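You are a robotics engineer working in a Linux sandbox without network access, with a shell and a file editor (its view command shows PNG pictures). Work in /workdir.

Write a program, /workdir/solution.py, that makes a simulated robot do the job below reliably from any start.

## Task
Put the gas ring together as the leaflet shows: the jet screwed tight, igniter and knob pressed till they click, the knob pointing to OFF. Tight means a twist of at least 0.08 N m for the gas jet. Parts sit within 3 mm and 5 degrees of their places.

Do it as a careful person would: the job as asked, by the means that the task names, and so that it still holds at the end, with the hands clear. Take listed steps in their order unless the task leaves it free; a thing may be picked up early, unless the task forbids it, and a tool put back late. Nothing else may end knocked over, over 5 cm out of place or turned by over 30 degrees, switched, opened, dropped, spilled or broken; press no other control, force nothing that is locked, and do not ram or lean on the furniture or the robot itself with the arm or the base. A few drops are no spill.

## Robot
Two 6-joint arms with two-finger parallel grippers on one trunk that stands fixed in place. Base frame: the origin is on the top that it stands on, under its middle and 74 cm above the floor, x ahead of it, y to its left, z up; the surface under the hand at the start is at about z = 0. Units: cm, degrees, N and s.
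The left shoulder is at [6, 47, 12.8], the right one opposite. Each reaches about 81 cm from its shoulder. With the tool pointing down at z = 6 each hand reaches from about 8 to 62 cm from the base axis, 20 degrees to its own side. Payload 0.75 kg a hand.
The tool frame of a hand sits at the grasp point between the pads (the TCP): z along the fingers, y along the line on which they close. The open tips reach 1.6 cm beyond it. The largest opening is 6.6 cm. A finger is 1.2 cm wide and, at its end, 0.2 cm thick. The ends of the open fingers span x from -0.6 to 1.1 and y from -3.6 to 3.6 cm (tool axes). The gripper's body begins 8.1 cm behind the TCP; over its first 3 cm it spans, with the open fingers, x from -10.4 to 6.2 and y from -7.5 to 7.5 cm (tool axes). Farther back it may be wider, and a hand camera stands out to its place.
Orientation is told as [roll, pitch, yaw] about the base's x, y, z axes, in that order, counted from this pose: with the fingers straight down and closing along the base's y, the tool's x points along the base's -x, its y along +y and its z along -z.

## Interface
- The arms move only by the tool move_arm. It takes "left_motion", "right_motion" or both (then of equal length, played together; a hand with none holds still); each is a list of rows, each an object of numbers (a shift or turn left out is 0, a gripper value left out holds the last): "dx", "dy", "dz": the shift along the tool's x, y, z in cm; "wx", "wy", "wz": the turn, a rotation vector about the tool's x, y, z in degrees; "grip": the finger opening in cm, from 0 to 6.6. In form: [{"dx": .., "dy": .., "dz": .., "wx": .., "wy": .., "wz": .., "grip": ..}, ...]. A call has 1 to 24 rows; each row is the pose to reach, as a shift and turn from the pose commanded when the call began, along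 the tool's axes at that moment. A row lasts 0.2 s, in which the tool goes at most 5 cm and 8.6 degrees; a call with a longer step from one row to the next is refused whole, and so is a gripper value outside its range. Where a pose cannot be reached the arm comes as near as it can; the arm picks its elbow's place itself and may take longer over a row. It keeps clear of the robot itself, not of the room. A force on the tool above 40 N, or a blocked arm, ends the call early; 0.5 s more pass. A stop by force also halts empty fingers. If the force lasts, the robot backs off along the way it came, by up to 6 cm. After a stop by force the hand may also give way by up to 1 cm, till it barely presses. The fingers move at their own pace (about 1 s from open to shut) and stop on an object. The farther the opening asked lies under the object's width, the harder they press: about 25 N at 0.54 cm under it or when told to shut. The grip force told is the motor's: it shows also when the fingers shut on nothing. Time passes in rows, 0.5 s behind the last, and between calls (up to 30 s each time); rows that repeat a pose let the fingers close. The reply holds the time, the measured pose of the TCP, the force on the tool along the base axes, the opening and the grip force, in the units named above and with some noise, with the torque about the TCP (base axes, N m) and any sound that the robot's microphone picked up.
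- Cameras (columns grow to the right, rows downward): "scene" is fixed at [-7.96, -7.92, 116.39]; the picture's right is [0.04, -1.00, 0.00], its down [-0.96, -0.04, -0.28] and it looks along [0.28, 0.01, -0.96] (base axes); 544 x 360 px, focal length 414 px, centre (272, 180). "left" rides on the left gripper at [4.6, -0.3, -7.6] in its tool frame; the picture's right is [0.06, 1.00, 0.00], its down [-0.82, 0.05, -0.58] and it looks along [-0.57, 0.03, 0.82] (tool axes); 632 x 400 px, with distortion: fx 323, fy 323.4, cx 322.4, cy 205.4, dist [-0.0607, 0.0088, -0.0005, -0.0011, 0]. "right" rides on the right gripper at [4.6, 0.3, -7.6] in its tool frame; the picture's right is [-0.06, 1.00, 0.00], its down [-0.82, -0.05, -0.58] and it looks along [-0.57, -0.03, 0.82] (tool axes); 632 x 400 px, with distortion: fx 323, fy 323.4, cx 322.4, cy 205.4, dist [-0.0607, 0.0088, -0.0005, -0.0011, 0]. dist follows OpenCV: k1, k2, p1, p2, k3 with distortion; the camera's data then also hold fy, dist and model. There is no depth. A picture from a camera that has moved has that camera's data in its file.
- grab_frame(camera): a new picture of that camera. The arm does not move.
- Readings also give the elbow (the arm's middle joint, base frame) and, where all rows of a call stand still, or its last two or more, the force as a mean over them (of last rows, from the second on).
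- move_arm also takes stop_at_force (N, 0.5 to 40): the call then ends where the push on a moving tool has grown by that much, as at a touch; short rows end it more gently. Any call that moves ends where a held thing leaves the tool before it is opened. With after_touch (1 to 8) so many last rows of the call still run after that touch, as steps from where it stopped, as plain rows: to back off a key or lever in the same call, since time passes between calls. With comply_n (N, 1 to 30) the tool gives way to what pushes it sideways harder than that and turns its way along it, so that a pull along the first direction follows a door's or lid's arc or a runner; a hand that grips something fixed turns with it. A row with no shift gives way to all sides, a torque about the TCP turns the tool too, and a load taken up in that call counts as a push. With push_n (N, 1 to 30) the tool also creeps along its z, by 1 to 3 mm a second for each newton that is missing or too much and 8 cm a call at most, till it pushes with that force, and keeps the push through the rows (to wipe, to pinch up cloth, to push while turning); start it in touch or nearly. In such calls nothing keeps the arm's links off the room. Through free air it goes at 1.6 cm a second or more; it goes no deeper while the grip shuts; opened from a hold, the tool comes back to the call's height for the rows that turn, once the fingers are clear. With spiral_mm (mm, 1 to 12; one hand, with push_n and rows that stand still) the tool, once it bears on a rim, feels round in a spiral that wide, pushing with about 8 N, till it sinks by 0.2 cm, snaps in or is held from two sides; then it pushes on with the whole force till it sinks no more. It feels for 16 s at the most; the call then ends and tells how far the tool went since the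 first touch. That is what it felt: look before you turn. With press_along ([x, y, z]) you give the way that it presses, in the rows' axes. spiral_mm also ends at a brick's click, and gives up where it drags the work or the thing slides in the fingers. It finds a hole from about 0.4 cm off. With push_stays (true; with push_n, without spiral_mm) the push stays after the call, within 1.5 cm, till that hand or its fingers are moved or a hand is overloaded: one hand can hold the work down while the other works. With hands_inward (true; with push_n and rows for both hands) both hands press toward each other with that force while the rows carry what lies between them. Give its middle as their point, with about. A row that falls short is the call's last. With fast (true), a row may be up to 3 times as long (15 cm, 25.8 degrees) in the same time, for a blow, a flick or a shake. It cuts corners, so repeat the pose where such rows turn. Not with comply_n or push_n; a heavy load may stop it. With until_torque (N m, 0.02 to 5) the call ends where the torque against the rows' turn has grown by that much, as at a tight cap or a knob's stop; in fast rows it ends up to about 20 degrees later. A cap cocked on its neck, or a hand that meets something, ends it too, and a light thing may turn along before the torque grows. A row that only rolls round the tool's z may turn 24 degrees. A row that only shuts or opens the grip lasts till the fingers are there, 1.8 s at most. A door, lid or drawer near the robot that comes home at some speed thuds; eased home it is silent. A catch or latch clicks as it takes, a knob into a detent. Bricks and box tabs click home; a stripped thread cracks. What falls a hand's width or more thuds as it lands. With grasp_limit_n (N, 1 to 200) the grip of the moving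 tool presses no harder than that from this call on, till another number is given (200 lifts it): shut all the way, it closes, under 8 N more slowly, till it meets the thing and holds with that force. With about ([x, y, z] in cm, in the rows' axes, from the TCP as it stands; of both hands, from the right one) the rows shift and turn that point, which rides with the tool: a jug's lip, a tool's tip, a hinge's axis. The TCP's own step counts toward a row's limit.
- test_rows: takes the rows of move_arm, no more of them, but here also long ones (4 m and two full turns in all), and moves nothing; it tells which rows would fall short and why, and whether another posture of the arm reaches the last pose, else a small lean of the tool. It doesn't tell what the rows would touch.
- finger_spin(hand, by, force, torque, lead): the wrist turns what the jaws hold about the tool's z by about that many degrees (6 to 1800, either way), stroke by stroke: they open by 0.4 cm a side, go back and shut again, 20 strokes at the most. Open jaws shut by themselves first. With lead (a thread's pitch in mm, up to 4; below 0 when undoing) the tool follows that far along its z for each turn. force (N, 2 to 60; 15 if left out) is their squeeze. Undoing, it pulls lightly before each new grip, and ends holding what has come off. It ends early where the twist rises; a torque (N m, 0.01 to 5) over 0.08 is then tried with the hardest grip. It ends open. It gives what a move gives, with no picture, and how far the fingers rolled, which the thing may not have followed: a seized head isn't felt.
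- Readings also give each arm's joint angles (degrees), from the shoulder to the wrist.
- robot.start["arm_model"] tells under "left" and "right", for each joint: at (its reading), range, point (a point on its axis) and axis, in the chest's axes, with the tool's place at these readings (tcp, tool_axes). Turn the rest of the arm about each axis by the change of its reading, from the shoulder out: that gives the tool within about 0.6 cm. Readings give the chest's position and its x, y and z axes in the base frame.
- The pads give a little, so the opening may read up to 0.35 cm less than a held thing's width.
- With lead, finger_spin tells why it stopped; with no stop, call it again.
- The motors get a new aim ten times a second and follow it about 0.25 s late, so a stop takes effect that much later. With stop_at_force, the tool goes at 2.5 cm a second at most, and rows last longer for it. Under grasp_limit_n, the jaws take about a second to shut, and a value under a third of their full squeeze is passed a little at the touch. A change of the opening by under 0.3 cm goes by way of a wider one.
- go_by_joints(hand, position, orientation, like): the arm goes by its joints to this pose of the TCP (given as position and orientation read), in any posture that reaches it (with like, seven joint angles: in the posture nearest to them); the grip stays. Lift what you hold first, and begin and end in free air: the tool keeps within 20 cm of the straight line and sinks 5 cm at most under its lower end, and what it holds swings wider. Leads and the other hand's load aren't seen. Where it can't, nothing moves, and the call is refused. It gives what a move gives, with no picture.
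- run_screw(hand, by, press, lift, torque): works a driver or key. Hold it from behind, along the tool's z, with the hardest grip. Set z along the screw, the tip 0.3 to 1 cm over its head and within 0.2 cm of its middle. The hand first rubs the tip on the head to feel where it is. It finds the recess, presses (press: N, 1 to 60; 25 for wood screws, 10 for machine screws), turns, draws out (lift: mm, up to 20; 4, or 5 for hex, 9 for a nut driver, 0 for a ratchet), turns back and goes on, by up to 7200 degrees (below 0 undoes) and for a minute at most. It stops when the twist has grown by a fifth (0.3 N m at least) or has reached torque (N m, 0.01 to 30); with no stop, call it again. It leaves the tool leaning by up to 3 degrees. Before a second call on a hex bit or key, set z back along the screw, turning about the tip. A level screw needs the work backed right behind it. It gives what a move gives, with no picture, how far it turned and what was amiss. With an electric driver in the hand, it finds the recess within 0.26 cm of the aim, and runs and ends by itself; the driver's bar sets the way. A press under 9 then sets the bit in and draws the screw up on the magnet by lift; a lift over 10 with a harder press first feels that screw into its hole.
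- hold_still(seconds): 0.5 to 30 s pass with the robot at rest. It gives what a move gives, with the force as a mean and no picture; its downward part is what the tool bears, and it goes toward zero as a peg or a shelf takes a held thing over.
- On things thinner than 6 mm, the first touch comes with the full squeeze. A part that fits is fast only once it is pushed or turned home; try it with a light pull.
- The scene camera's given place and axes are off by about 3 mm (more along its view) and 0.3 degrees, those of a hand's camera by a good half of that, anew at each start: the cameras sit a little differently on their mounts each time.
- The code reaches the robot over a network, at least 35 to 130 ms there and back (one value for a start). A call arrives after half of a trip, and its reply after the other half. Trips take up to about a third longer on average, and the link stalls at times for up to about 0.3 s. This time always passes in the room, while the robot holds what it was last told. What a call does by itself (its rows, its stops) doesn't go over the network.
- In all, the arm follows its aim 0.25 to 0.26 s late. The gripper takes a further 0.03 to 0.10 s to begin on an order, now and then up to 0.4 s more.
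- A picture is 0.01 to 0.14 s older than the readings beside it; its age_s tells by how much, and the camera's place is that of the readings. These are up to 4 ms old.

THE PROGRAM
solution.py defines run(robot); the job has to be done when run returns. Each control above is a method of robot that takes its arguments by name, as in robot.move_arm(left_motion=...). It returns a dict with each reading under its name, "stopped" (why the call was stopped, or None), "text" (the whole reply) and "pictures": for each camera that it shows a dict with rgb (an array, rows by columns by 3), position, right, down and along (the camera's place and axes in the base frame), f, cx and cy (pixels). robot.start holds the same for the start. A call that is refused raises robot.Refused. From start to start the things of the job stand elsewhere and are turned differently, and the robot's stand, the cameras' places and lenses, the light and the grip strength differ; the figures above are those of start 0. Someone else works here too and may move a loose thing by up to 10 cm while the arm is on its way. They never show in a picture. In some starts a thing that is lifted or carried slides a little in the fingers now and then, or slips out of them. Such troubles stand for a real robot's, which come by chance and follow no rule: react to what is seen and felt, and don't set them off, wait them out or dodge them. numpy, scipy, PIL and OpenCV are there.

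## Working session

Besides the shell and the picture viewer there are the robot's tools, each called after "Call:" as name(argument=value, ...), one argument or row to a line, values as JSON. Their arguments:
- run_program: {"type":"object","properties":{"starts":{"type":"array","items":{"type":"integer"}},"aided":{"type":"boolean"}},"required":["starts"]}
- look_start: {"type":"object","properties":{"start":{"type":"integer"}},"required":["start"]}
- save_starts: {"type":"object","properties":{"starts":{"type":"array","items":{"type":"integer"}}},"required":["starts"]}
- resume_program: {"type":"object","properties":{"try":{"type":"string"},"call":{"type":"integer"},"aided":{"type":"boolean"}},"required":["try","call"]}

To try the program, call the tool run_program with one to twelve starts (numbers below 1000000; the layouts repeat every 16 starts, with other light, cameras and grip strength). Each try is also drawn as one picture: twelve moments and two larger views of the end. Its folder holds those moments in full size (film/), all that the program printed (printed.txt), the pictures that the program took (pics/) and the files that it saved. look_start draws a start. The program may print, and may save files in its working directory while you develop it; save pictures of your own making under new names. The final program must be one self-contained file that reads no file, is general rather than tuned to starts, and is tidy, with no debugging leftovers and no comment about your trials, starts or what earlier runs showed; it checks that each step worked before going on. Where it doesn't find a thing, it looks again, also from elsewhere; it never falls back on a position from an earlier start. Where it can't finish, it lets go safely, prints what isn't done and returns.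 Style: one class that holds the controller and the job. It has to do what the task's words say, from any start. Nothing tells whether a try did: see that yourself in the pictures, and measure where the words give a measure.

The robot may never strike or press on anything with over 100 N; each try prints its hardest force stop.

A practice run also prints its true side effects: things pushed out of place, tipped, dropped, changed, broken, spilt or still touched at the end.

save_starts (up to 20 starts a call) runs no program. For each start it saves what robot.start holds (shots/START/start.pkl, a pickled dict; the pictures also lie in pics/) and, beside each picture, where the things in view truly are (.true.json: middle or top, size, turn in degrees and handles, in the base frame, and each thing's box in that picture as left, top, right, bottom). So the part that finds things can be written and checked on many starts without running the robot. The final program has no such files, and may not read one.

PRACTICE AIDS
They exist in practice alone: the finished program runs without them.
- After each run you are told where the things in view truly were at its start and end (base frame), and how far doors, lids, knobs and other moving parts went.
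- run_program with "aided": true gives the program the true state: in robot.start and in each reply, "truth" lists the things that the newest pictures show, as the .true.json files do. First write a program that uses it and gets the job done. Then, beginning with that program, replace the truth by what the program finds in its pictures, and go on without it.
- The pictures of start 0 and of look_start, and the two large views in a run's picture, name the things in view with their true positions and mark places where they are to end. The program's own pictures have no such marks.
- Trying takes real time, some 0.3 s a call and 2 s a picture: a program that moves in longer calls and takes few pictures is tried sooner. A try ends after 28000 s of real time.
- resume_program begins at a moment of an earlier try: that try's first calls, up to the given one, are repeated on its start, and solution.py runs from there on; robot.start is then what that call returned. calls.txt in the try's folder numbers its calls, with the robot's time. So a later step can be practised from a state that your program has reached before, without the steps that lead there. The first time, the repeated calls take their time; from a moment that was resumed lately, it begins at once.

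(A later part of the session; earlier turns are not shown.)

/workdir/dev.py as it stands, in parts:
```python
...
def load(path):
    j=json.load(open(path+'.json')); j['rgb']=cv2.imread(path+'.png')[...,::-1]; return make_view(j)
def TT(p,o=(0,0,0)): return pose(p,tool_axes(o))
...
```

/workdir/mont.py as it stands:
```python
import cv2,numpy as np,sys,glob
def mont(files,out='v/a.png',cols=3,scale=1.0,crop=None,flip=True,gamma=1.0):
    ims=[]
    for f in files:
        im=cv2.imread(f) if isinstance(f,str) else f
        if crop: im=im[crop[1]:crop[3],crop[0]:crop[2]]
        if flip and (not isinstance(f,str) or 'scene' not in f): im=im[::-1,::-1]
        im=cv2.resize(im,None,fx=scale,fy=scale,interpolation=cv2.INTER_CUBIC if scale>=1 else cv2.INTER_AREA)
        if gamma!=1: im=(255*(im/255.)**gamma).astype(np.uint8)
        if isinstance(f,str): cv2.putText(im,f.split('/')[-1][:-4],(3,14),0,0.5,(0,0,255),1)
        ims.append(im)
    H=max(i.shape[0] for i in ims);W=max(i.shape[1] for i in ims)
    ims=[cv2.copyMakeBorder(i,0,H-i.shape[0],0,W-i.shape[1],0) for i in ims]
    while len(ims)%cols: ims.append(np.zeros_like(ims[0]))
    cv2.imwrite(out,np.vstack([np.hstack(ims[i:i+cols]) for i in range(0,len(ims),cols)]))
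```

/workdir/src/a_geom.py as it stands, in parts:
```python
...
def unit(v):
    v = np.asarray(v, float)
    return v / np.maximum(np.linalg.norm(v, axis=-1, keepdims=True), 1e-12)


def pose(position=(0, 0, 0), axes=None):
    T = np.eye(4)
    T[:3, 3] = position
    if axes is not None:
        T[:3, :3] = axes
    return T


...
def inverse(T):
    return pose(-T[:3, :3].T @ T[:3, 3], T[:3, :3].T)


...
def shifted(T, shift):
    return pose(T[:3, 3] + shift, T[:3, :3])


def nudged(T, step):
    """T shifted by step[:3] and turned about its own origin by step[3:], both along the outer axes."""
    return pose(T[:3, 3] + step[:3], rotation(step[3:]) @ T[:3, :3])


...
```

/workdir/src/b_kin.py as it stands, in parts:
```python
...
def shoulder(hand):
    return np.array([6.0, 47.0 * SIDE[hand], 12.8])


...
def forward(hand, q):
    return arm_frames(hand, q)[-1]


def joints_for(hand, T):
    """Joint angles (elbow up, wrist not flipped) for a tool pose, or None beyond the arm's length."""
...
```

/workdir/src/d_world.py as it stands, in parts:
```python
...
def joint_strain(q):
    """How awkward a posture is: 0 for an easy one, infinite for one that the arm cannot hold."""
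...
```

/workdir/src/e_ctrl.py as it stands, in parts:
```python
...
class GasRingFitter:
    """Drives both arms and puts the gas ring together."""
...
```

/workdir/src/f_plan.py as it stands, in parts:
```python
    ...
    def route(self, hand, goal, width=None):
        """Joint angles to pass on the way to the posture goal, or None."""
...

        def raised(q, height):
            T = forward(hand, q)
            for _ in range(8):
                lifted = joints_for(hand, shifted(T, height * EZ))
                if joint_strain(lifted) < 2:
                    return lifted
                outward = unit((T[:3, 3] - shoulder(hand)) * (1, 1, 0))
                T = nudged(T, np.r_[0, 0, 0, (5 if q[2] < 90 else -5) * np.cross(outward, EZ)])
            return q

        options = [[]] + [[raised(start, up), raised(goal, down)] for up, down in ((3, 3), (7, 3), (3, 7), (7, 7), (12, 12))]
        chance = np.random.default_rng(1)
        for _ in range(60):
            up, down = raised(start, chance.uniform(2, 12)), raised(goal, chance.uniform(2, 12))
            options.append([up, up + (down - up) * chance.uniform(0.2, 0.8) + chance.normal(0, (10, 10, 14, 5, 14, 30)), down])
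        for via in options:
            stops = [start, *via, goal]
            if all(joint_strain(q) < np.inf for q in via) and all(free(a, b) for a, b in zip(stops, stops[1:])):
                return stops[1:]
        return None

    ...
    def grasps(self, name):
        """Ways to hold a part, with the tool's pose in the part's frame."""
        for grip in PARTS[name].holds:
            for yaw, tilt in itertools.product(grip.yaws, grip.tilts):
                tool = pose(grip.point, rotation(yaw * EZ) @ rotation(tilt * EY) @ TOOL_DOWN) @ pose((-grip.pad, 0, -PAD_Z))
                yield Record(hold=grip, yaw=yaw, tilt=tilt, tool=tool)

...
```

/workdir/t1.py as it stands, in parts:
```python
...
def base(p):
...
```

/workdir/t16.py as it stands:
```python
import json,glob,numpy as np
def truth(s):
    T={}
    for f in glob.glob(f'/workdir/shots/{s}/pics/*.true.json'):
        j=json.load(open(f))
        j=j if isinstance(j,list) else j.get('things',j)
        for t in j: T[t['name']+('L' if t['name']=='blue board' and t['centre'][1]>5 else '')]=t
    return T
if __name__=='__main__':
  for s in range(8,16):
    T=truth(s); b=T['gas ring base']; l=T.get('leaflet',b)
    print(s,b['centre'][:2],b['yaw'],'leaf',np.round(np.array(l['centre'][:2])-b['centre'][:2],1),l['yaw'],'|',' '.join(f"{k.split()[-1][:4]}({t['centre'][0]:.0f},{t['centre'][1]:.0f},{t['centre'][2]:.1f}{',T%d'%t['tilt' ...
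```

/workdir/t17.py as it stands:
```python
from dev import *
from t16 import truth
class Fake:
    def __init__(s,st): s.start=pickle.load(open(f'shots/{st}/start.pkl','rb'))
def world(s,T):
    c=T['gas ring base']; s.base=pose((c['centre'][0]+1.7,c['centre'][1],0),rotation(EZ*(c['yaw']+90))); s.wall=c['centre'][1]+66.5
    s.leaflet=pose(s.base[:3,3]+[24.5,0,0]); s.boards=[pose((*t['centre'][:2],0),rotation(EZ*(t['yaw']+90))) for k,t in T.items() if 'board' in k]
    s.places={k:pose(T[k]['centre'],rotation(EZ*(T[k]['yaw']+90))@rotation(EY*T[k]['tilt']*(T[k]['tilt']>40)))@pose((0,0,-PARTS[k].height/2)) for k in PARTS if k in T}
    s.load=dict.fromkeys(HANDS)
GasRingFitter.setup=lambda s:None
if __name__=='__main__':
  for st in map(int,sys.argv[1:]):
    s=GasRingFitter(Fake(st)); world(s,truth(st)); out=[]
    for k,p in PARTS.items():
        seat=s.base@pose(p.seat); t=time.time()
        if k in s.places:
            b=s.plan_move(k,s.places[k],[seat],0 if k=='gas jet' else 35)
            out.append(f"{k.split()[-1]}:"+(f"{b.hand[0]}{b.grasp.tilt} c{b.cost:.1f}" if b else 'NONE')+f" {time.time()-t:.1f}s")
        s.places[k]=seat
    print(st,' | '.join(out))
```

```bash
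cd /workdir/runs/ && cat $(ls -d 0* | tail -1)/log.txt | cut -c1-260
```

```text
PICK drip bowl right yaw 60 tilt -10 cost 0.8720291758594413
 seen 0.40802715153082586 [-0.85 -0.29 -0.09  0.15 -0.14 -1.5 ] [0.02 0.02 0.02 0.18 0.21 0.28] 0.76
#69  down [ 0.01 -0.1   2.26 -0.16 -0.1   0.15] F [ 0.2 -0.2  1.2] w 5.39 0.0
#70  down [-0.03 -0.    1.51  0.16  0.15 -0.26] F [0.9 0.3 1.8] w 5.39 0.0
#71  down [ 0.04 -0.01  1.08  0.03  0.2  -0.17] F [ 0.3 -0.1  1.1] w 5.39 0.0
#72  down [-0.   -0.05 -0.07 -0.19 -0.33  0.31] F [-0.1 -0.1  1.8] w 5.39 0.1
#73  shut [ 0.07  0.07  0.19  0.4   0.1  -0.26] F [0.8 0.2 4.2] w 3.88 32.7
#74  lifted [ 0.09  0.05  0.3   0.26 -0.39 -0.16] F [-0.5  0.3 -4.1] w 3.88 33.3
 inhand [-0.09 -0.09  0.12  0.17 -0.06 -1.37] [0.01 0.01 0.01 0.17 0.12 0.27] 0.74 1
```

```bash
cd /workdir && cat > t19.py <<'E'
from t17 import *
s=GasRingFitter(Fake(2)); world(s,truth(2)); name='drip bowl'; part=PARTS[name]; seat=s.base@pose(part.seat)
Q={'left':joints_for('left',TT([35,41,22]))}; s.joints=lambda h:Q[h]; s.width=lambda h:3.9
for tilt in (-10,-15):
    g=[g for g in s.grasps(name) if g.yaw==60 and g.tilt==tilt][0]; P=s.places.pop(name,None) if name in s.places else P
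    Q['right']=joints_for('right',shifted(P@g.tool,3*EZ)); s.load['right']=Record(name=name,in_tool=inverse(g.tool),hold=g.hold)
    for up in (0,2,3.45,4.45):
        q=joints_for('right',shifted(seat@g.tool,up*EZ)); print(tilt,up,q,joint_strain(q))
    if q is not None: t=time.time(); print(s.route('right',q),time.time()-t)
E
python t19.py
```

```text
-10 0 [58.89 47.76 46.16  0.2  76.08 -1.14] 0.051137114326244605
-10 2 [58.89 47.51 42.82  0.2  79.68 -1.13] 0.17926361769520183
-10 3.45 [58.89 47.61 39.85  0.19 82.54 -1.12] 0.3578654493811084
-10 4.45 [58.89 47.87 37.45  0.19 84.68 -1.11] 0.5466701769008064
None 0.9957540035247803
-15 0 [58.85 42.67 56.32  0.32 66.01 -1.24] 2.4744571761963193e-05
-15 2 [58.85 41.98 53.73  0.32 69.29 -1.22] 2.3833887306902663e-05
-15 3.45 [58.85 41.66 51.54  0.31 71.81 -1.2 ] 2.3208627446579548e-05
-15 4.45 [58.85 41.54 49.84  0.31 73.62 -1.19] 0.00011387990547331419
[array([ 20.72,  14.07,  81.33, -14.97,  82.64,  83.39]), array([58.85, 34.7 , 41.19,  0.32, 79.11, -1.17]), array([58.85, 41.54, 49.84,  0.31, 73.62, -1.19])] 0.11972212791442871
```

```bash
cd /workdir && python - <<'E'
s=open('src/f_plan.py').read()
a=s.index("        def raised(q, height):"); b=s.index("        for via in options:")
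s=s[:a]+'''        def raised(q, height, inward=0.0):
            T = forward(hand, q)
            outward = unit((T[:3, 3] - shoulder(hand)) * (1, 1, 0))
            for lean in range(0, 41, 5):
                turn = (lean if q[2] < 90 else -lean) * np.cross(outward, EZ)
                lifted = joints_for(hand, nudged(T, np.r_[height * EZ - inward * outward, turn]))
                if joint_strain(lifted) < 2:
                    return lifted
            return q

        options = [[]]
        for up, down in ((3, 3), (7, 3), (3, 7), (7, 7), (12, 12)):
            first, last = raised(start, up), raised(goal, down)
            options += [[first, last], [first, raised((first + last) / 2, 2, 8), last]]
        chance = np.random.default_rng(1)
        for _ in range(80):
            first, last = (raised(q, chance.uniform(1, 12), chance.uniform(-2, 6)) for q in (start, goal))
            between = [first + (last - first) * share + chance.normal(0, (6, 0, 0, 0, 8, 25))
                       for share in np.sort(chance.uniform(0.1, 0.9, chance.integers(1, 3)))]
            options.append([first, *(raised(q, chance.uniform(0, 10), chance.uniform(-6, 18)) for q in between), last])
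'''+s[b:]
open('src/f_plan.py','w').write(s)
E
python t19.py
```

```text
-10 0 [58.89 47.76 46.16  0.2  76.08 -1.14] 0.051137114326244605
-10 2 [58.89 47.51 42.82  0.2  79.68 -1.13] 0.17926361769520183
-10 3.45 [58.89 47.61 39.85  0.19 82.54 -1.12] 0.3578654493811084
-10 4.45 [58.89 47.87 37.45  0.19 84.68 -1.11] 0.5466701769008064
[array([ 19.02,   6.17, 102.01, -10.46,  70.37,  83.42]), array([ 34.29,  -8.06, 110.51,  -5.89,  72.69,  61.09]), array([58.88, 31.12, 62.46,  0.2 , 76.42, -1.15]), array([58.89, 47.87, 37.45,  0.19, 84.68, -1.11])] 0.27410316467285156
-15 0 [58.85 42.67 56.32  0.32 66.01 -1.24] 2.4744571761963193e-05
-15 2 [58.85 41.98 53.73  0.32 69.29 -1.22] 2.3833887306902663e-05
-15 3.45 [58.85 41.66 51.54  0.31 71.81 -1.2 ] 2.3208627446579548e-05
-15 4.45 [58.85 41.54 49.84  0.31 73.62 -1.19] 0.00011387990547331419
[array([ 20.72,  14.07,  81.33, -14.97,  82.64,  83.39]), array([58.85, 34.7 , 41.19,  0.32, 79.11, -1.17]), array([58.85, 41.54, 49.84,  0.31, 73.62, -1.19])] 0.26157689094543457
```

Call:
resume_program(
  try="007_start2",
  call=62,
  aided=true,
)

```text
start 2: the program ran to its end; ended at 360 s after 107 calls; force stops 1, the hardest at 40 N; side effects: none; picture: runs/010_start2/film.png
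truly, at the start (base frame, cm): gas ring base middle [35.0, 4.0, 3.8], turned -90.0 degrees; drip bowl middle [48.7, -36.3, 1.9], turned 149.0 degrees; burner body middle [28.7, -31.5, 2.7], turned -65.0 degrees; flame crown middle [19.1, -21.1, 1.3], turned 148.0 degrees; burner cover middle [22.0, -40.8, 0.7], turned -102.0 degrees; pan support middle [34.4, 39.1, 3.4], turned 126.0 degrees; gas jet middle [15.7, 24.0, 0.9], turned -134.0 degrees; igniter middle [30.8, 19.3, 1.7], turned -6.0 degrees; control knob middle [17.4, 13.1, 1.2], turned 66.0 degrees; blue board middle [37.1, -28.2, 0.5], turned -72.0 degrees; leaflet middle [60.5, 4.0, 13.3], turned -90.0 degrees; blue board middle [33.9, 34.4, 1.0], turned -106.0 degrees
truly, at the end (base frame, cm): gas ring base middle [35.0, 4.0, 3.8], turned -90.0 degrees; drip bowl middle [36.7, 4.0, 5.5], turned -92.0 degrees; burner body middle [36.7, 4.0, 6.3], turned -76.0 degrees; flame crown middle [36.8, 4.0, 8.1], turned -119.0 degrees; pan support middle [34.4, 39.1, 3.4], turned 126.0 degrees; gas jet middle [36.7, 4.0, 6.5], turned -110.0 degrees; igniter middle [33.0, 4.0, 6.5], turned 57.0 degrees; control knob middle [17.4, 13.1, 1.2], turned 66.0 degrees; blue board middle [33.9, 34.4, 1.0], turned -106.0 degrees; leaflet middle [60.5, 4.0, 13.3], turned -90.0 degrees; blue board middle [37.1, -28.2, 0.5], turned -72.0 degrees
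```

```bash
cd /workdir/runs/ && cat $(ls -d 0* | tail -1)/log.txt | cut -c1-220 | grep -v ' down '
```

```text
PICK drip bowl right yaw 60 tilt -10 cost 0.8720291758594413
 seen 0.4203649470326647 [-0.83 -0.29 -0.09  0.13 -0.11 -1.51] [0.02 0.02 0.02 0.18 0.21 0.28] 0.79
#73  shut [ 0.07  0.22  0.19  0.33 -0.32 -0.6 ] F [-1.3 -0.5  3. ] w 3.88 33.1
#74  lifted [ 0.12 -0.01  0.25  0.11 -0.31 -0.09] F [ 0.9 -0.2 -4.4] w 3.88 32.6
 inhand [-0.06 -0.16  0.08  0.14  0.02 -1.57] [0.01 0.01 0.01 0.17 0.12 0.3 ] 0.74 0
#78  low3.65 [ 0.07 -0.03  3.53 -0.07  0.19 -0.1 ] F [ 1.9  4.3 -1.1] w 3.86 32.5
 load [-0.02 -0.03  0.13 -2.05 -0.14 -3.47] [(np.float64(0.37), 27), (np.float64(0.8), 35), (np.float64(0.14), 2)] base [ 0.04 -0.08  0.03  0.01  0.04 -0.02] [0.02 0.01 0.02] 
  off [0.04 0.11 3.37 0.78 1.28 3.61] drip bowl [0.1 0.1 8.5] yaw 2.0 tilt 0 [7.6, 9.5]
#80  low2.95 [-0.04  0.06  2.51  0.03  0.2   0.24] F [ 2.8  5.8 -1.2] w 3.86 33.5
#81  low2.45 [ 0.11 -0.03  2.38 -0.12 -0.33 -0.36] F [ 4.6  8.3 -1. ] w 3.86 32.3
 load [-0.05  0.03  0.17  0.18  1.38 -0.57] [(np.float64(0.37), 27), (np.float64(0.84), 68), (np.float64(0.32), 9)] base [ 0.06 -0.06  0.02 -0.13 -0.12 -0.22] [0.01 0.01 0.01] 
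  off [ 0.16  0.01  2.28 -1.24  0.27  0.27] drip bowl [0.1 0.  7.6] yaw -2.0 tilt 2 [6.4, 8.8]
#83  low2.10 [ 0.02 -0.02  2.18 -0.17 -0.12  0.31] F [4.6 6.3 0.3] w 3.86 32.4
#84  low1.80 [-0.02  0.06  2.    0.09  0.02 -0.22] F [ 4.3  6.4 -1.6] w 3.86 32.7
#85  low1.55 [-0.08  0.    1.43 -0.07  0.15 -0.12] F [ 3.7  7.2 -1.4] w 3.86 32.7
CHECKPOINT 85 drip bowl above
#86  pressed [-0.08  0.02  0.29  0.45 -0.    0.05] F [3.1 6.5 0.4] w 3.86 32.8
drip bowl [-0.1  0.   5.6] yaw -2.0 tilt 1 [4.6, 6.7]
#87  pressed [-0.03  0.08  0.22  0.97 -0.31  0.08] F [3.3 4.7 3.4] w 3.86 32.2
drip bowl [-0.1  0.1  5.6] yaw -2.0 tilt 1 [4.6, 6.6]
 RESULT drip bowl [-0.1  0.1  5.5] yaw -2.0 tilt 0 [4.6, 6.3] seen [-0.06 -0.07 -0.02  0.17 -0.39  1.02] 0.83
CHECKPOINT 90 drip bowl done
PICK igniter left yaw 195 tilt 0 cost 0.038358139287376504
 seen 0.7385008219243763 [-0.31 -0.06  0.01 -0.02 -0.01  0.  ] [0.01 0.03 0.08 0.28 0.26 5.  ] 0.89
#99  shut [-0.03 -0.11  0.18 -0.21  0.08  0.09] F [0.  0.  3.5] w 0.86 32.8
#100  lifted [ 0.    0.03  0.05 -0.09 -0.23  0.32] F [ 1.4  0.2 -2.1] w 0.86 32.5
 inhand [ 0.09  0.05  0.01  0.14  1.4  -0.  ] [0.05 0.01 0.1  0.44 0.8  2.  ] 0.74 1
#103  low2.90 [ 0.01 -0.08  2.82 -0.04  0.01  0.01] F [0.  0.  1.3] w 0.86 32.7
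 load [-0.    0.    0.    0.19  0.02 -0.01] [(np.float64(0.77), 36), (np.float64(0.72), 86), (np.float64(0.0), 0), (np.float64(0.69), 56)] base [ 0.    0.14  0.02  0.07 -0.03  0.55] [0.01 0.01 0.01] 
  off [ 0.01 -0.27  2.82 -0.25  0.14 -0.55] igniter [-3.8 -0.2  9.2] yaw 135.0 tilt 1 [7.5, 11.0]
#105  low2.20 [ 0.09  0.08  2.08  0.22 -0.27  0.15] F [ 0.  -1.2  1. ] w 0.86 33.1
#106  low1.70 [ 0.    0.05  1.68  0.38 -0.03 -0.03] F [-0.3  0.   1.1] w 0.86 33.0
 load [-0.02  0.    0.    0.05 -0.87 -0.  ] [(np.float64(0.7), 32), (np.float64(0.69), 81), (np.float64(0.0), 0), (np.float64(0.7), 57)] base [ 0.02  0.14  0.02 -0.   -0.    0.57] [0.01 0.01 0.01] 
  off [ 0.04 -0.06  1.71 -0.02 -0.77 -0.18] igniter [-3.8  0.   8.1] yaw 135.0 tilt 1 [6.4, 9.9]
#108  low1.35 [-0.06 -0.18  1.61 -0.33  0.02 -0.21] F [-2.6  4.1 -0.5] w 0.86 32.9
#109  low1.05 [ 0.05  0.05  0.93 -0.33  0.01  0.05] F [ 1.  -0.6  1.1] w 0.86 32.6
#110  low0.80 [ 0.08  0.05  0.89 -0.21 -0.19  0.16] F [-1.2  1.7  0.8] w 0.86 33.1
CHECKPOINT 110 igniter above
#111  pressed [ 0.14 -0.16  0.62 -0.51 -0.47  0.09] F [-1.1  3.  10.1] w 0.86 33.2
igniter [-3.7 -0.2  7. ] yaw 135.0 tilt 1 [5.3, 8.8]
#112  pressed [ 0.18 -0.15  0.52 -0.73 -0.8   0.12] F [-2.2  6.2 12.3] w 0.86 33.0
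igniter [-3.6 -0.2  7. ] yaw 135.0 tilt 1 [5.2, 8.7]
#113  pressed [ 0.37 -0.19  0.39 -1.04 -1.08  0.15] F [-0.8  5.1 16.3] w 0.87 33.3
igniter [-3.5 -0.2  6.9] yaw 135.0 tilt 8 [5.1, 8.7]
#114  pressed [ 0.34 -0.14 -0.15 -0.97 -1.01  0.28] F [-2.5  5.8 20. ] w 0.86 32.9
igniter [-3.5 -0.2  6.4] yaw 135.0 tilt 8 [4.6, 8.2]
#115  pressed [ 0.46 -0.23 -0.31 -1.28 -1.29  0.21] F [-2.   6.6 21.7] w 0.87 33.4
igniter [-3.5 -0.2  6.4] yaw 136.0 tilt 12 [4.6, 8.2]
    #116 t=295.5 ['stopped in row 1 (left hand): the force on the tool passed its limit at 40 N (the readings are from after the stop); the commanded pose is now the measured one']
 RESULT igniter [-3.7  0.   6.5] yaw 147.0 tilt 0 [4.8, 8.2] seen [0.04 0.08 0.19 1.14 1.68 0.  ] 0.86
CHECKPOINT 118 igniter done
PICK burner body right yaw 30 tilt -15 cost 0.4481596969776824
 seen 0.5166464781547154 [-0.57 -0.12 -0.06  0.07 -0.05  0.01] [0.01 0.01 0.02 0.19 0.22 5.  ] 0.93
#128  shut [ 0.    0.08  0.23  0.09 -0.15 -0.29] F [1.  0.9 2.3] w 5.85 33.1
#129  lifted [-0.08  0.02 -0.08  0.15  0.17 -0.28] F [-0.5  0.1 -3.1] w 5.85 32.3
 inhand [ 0.   -0.05  0.02  0.27 -0.3  -0.13] [0.01 0.01 0.01 0.54 0.18 1.89] 0.97 0
#132  low3.80 [-0.08 -0.02  3.03 -0.6   0.28  0.19] F [1.2 1.6 1.2] w 5.85 32.6
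 load [ 0.03  0.   -0.04 -0.07  0.38  0.03] [(np.float64(0.94), 102), (np.float64(0.82), 142), (np.float64(0.0), 0), (np.float64(0.17), 6), (np.float64(0.63), 33)] base [ 0.05 -0.09  0.03 -0.04 -0.05 -0.11] [0.01 0.01 0.
  off [-0.15  0.03  3.06 -0.78  0.58  0.2 ] burner body [-0.1  0.   9.3] yaw 14.0 tilt 1 [7.5, 11.0]
#134  low3.10 [-0.03  0.08  3.04 -0.11  0.17  0.05] F [ 4.2  7.  -0.2] w 5.85 33.3
#135  low2.60 [ 0.01  0.01  2.66  0.29 -0.02 -0.19] F [3.5 6.9 0.7] w 5.85 33.1
 load [-0.    0.   -0.    0.02 -0.01 -0.01] [(np.float64(0.92), 100), (np.float64(0.83), 128), (np.float64(0.0), 0), (np.float64(0.22), 8), (np.float64(0.53), 28)] base [ 0.06 -0.11  0.01 -0.03 -0.04 -0.14] [0.01 0.01 0.
  off [-0.01  0.06  2.66  0.3  -0.04 -0.17] burner body [0.  0.1 8.9] yaw 14.0 tilt 0 [7.1, 10.6]
#137  low2.25 [-0.02 -0.03  2.31  0.   -0.15  0.37] F [0.7 0.3 1.5] w 5.85 32.6
#138  low1.95 [-0.01 -0.01  1.78 -0.19  0.08  0.27] F [-0.4 -0.4  0.2] w 5.85 32.9
#139  low1.70 [ 0.02 -0.02  1.73  0.07 -0.1  -0.2 ] F [ 3.9  7.3 -0.2] w 5.85 33.2
CHECKPOINT 139 burner body above
#140  pressed [-0.01 -0.08  0.44  0.41 -0.21 -0.33] F [ 2.8  5.4 -0.4] w 5.84 32.8
burner body [ 0.  -0.1  6.6] yaw 14.0 tilt 1 [4.9, 8.4]
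#141  pressed [-0.01 -0.08  0.1   0.68 -0.38 -0.29] F [2.  5.1 1.8] w 5.84 32.9
burner body [0.  0.  6.3] yaw 14.0 tilt 0 [4.6, 8.0]
 RESULT burner body [0.  0.  6.3] yaw 14.0 tilt 0 [4.6, 8.0] seen [ 0.06 -0.13  0.11 -0.22 -0.01  0.  ] 0.97
CHECKPOINT 144 burner body done
PICK flame crown right yaw 105 tilt -15 cost 1.0034196171891552
 seen 0.4235785434346674 [ -0.24  -0.28  -0.29 -10.08  -6.91   0.06] [0.02 0.01 0.04 0.83 1.06 4.99] 0.53
#152  shut [-0.11 -0.01 -0.14  0.02  0.14 -0.01] F [-0.3 -0.1  5.2] w 5.91 32.7
#153  lifted [ 0.1   0.11 -0.06  0.38 -0.05 -0.3 ] F [ 0.3  0.1 -2.9] w 5.88 32.1
 inhand [ 0.18  0.04 -0.24 -3.4  -2.88  1.49] [0.   0.   0.01 0.49 0.17 1.9 ] 0.93 13
#157  low2.80 [-0.03 -0.13  1.76 -0.9   0.46 -0.22] F [-2.8 -5.7 -1.8] w 5.85 30.6
 load [ 0.11 -0.    0.05  1.3   0.24 -0.51] [(np.float64(0.92), 176), (np.float64(0.81), 75), (np.float64(0.4), 12), (np.float64(0.5), 28), (np.float64(0.6), 30), (np.float64(0.97), 73)] base [ 0.06 -0.16  0.06 -0.37 -0.
  off [-0.11 -0.16  1.58 -1.23 -0.73 -0.02] flame crown [-0.1 -0.1  9.6] yaw -28.0 tilt 2 [8.8, 10.4]
#159  low2.10 [-0.08  0.08  2.19  0.01  0.1   0.1 ] F [ 0.8  2.  -1.7] w 5.85 30.2
#160  low1.60 [ 0.1   0.08  2.17  0.58 -0.07  0.2 ] F [ 3.7  4.8 -1.5] w 5.85 30.6
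 load [ 0.   -0.    0.01  0.01  0.07 -0.01] [(np.float64(0.9), 171), (np.float64(0.93), 75), (np.float64(0.56), 15), (np.float64(0.37), 14), (np.float64(0.76), 38), (np.float64(0.68), 49)] base [ 0.08 -0.06  0.08 -0.17 -
  off [ 0.12  0.05  2.15  0.29 -0.12  0.37] flame crown [ 0.1  0.1 10.1] yaw -28.0 tilt 0 [9.4, 10.7]
#162  low1.25 [-0.14  0.12  1.05 -0.32 -0.09  0.47] F [1.  0.  0.2] w 5.85 31.2
#163  low0.95 [-0.11  0.05  0.56 -0.14  0.15  0.04] F [ 3.9  8.  -0.5] w 5.85 30.7
#164  low0.70 [-0.01 -0.04  0.63 -0.11  0.24 -0.13] F [ 1.3  3.8 -1.8] w 5.85 30.7
CHECKPOINT 164 flame crown above
#165  pressed [-0.01 -0.06  0.12  0.08  0.18 -0.02] F [4.4 7.  0.2] w 5.85 31.0
flame crown [0.  0.  8.1] yaw -29.0 tilt 0 [7.4, 8.7]
#166  pressed [ 0.01 -0.05  0.11  0.5  -0.16 -0.06] F [3.  5.6 3.3] w 5.85 30.8
flame crown [0.1 0.  8.1] yaw -29.0 tilt 0 [7.4, 8.7]
 RESULT flame crown [0.1 0.  8.1] yaw -29.0 tilt 0 [7.4, 8.7] seen [ 0.13 -0.07  0.21 -0.04 -0.22 -0.  ] 0.83
CHECKPOINT 169 flame crown done
```

```bash
cd /workdir && ls runs/010_start2/*.jpg | tr '\n' ' ' && python - <<'E'
from mont import *
f=sorted(glob.glob('runs/010_start2/o*.jpg'))
mont([cv2.imread(x) for x in f if any(k in x for k in ('075','079','104','107','118','161'))],'v/a.png',2,scale=.95,flip=False)
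E
```

```text
runs/010_start2/o068_hover.jpg runs/010_start2/o075_held.jpg runs/010_start2/o079_bring.jpg runs/010_start2/o082_bring.jpg runs/010_start2/o090_done.jpg runs/010_start2/o094_hover.jpg runs/010_start2/o101_held.jpg runs/010_start2/o104_bring.jpg runs/010_start2/o107_bring.jpg runs/010_start2/o118_done.jpg runs/010_start2/o123_hover.jpg runs/010_start2/o130_held.jpg runs/010_start2/o133_bring.jpg runs/010_start2/o136_bring.jpg runs/010_start2/o144_done.jpg runs/010_start2/o147_hover.jpg runs/010_start2/o154_held.jpg runs/010_start2/o158_bring.jpg runs/010_start2/o161_bring.jpg runs/010_start2/o169_done.jpg 
```

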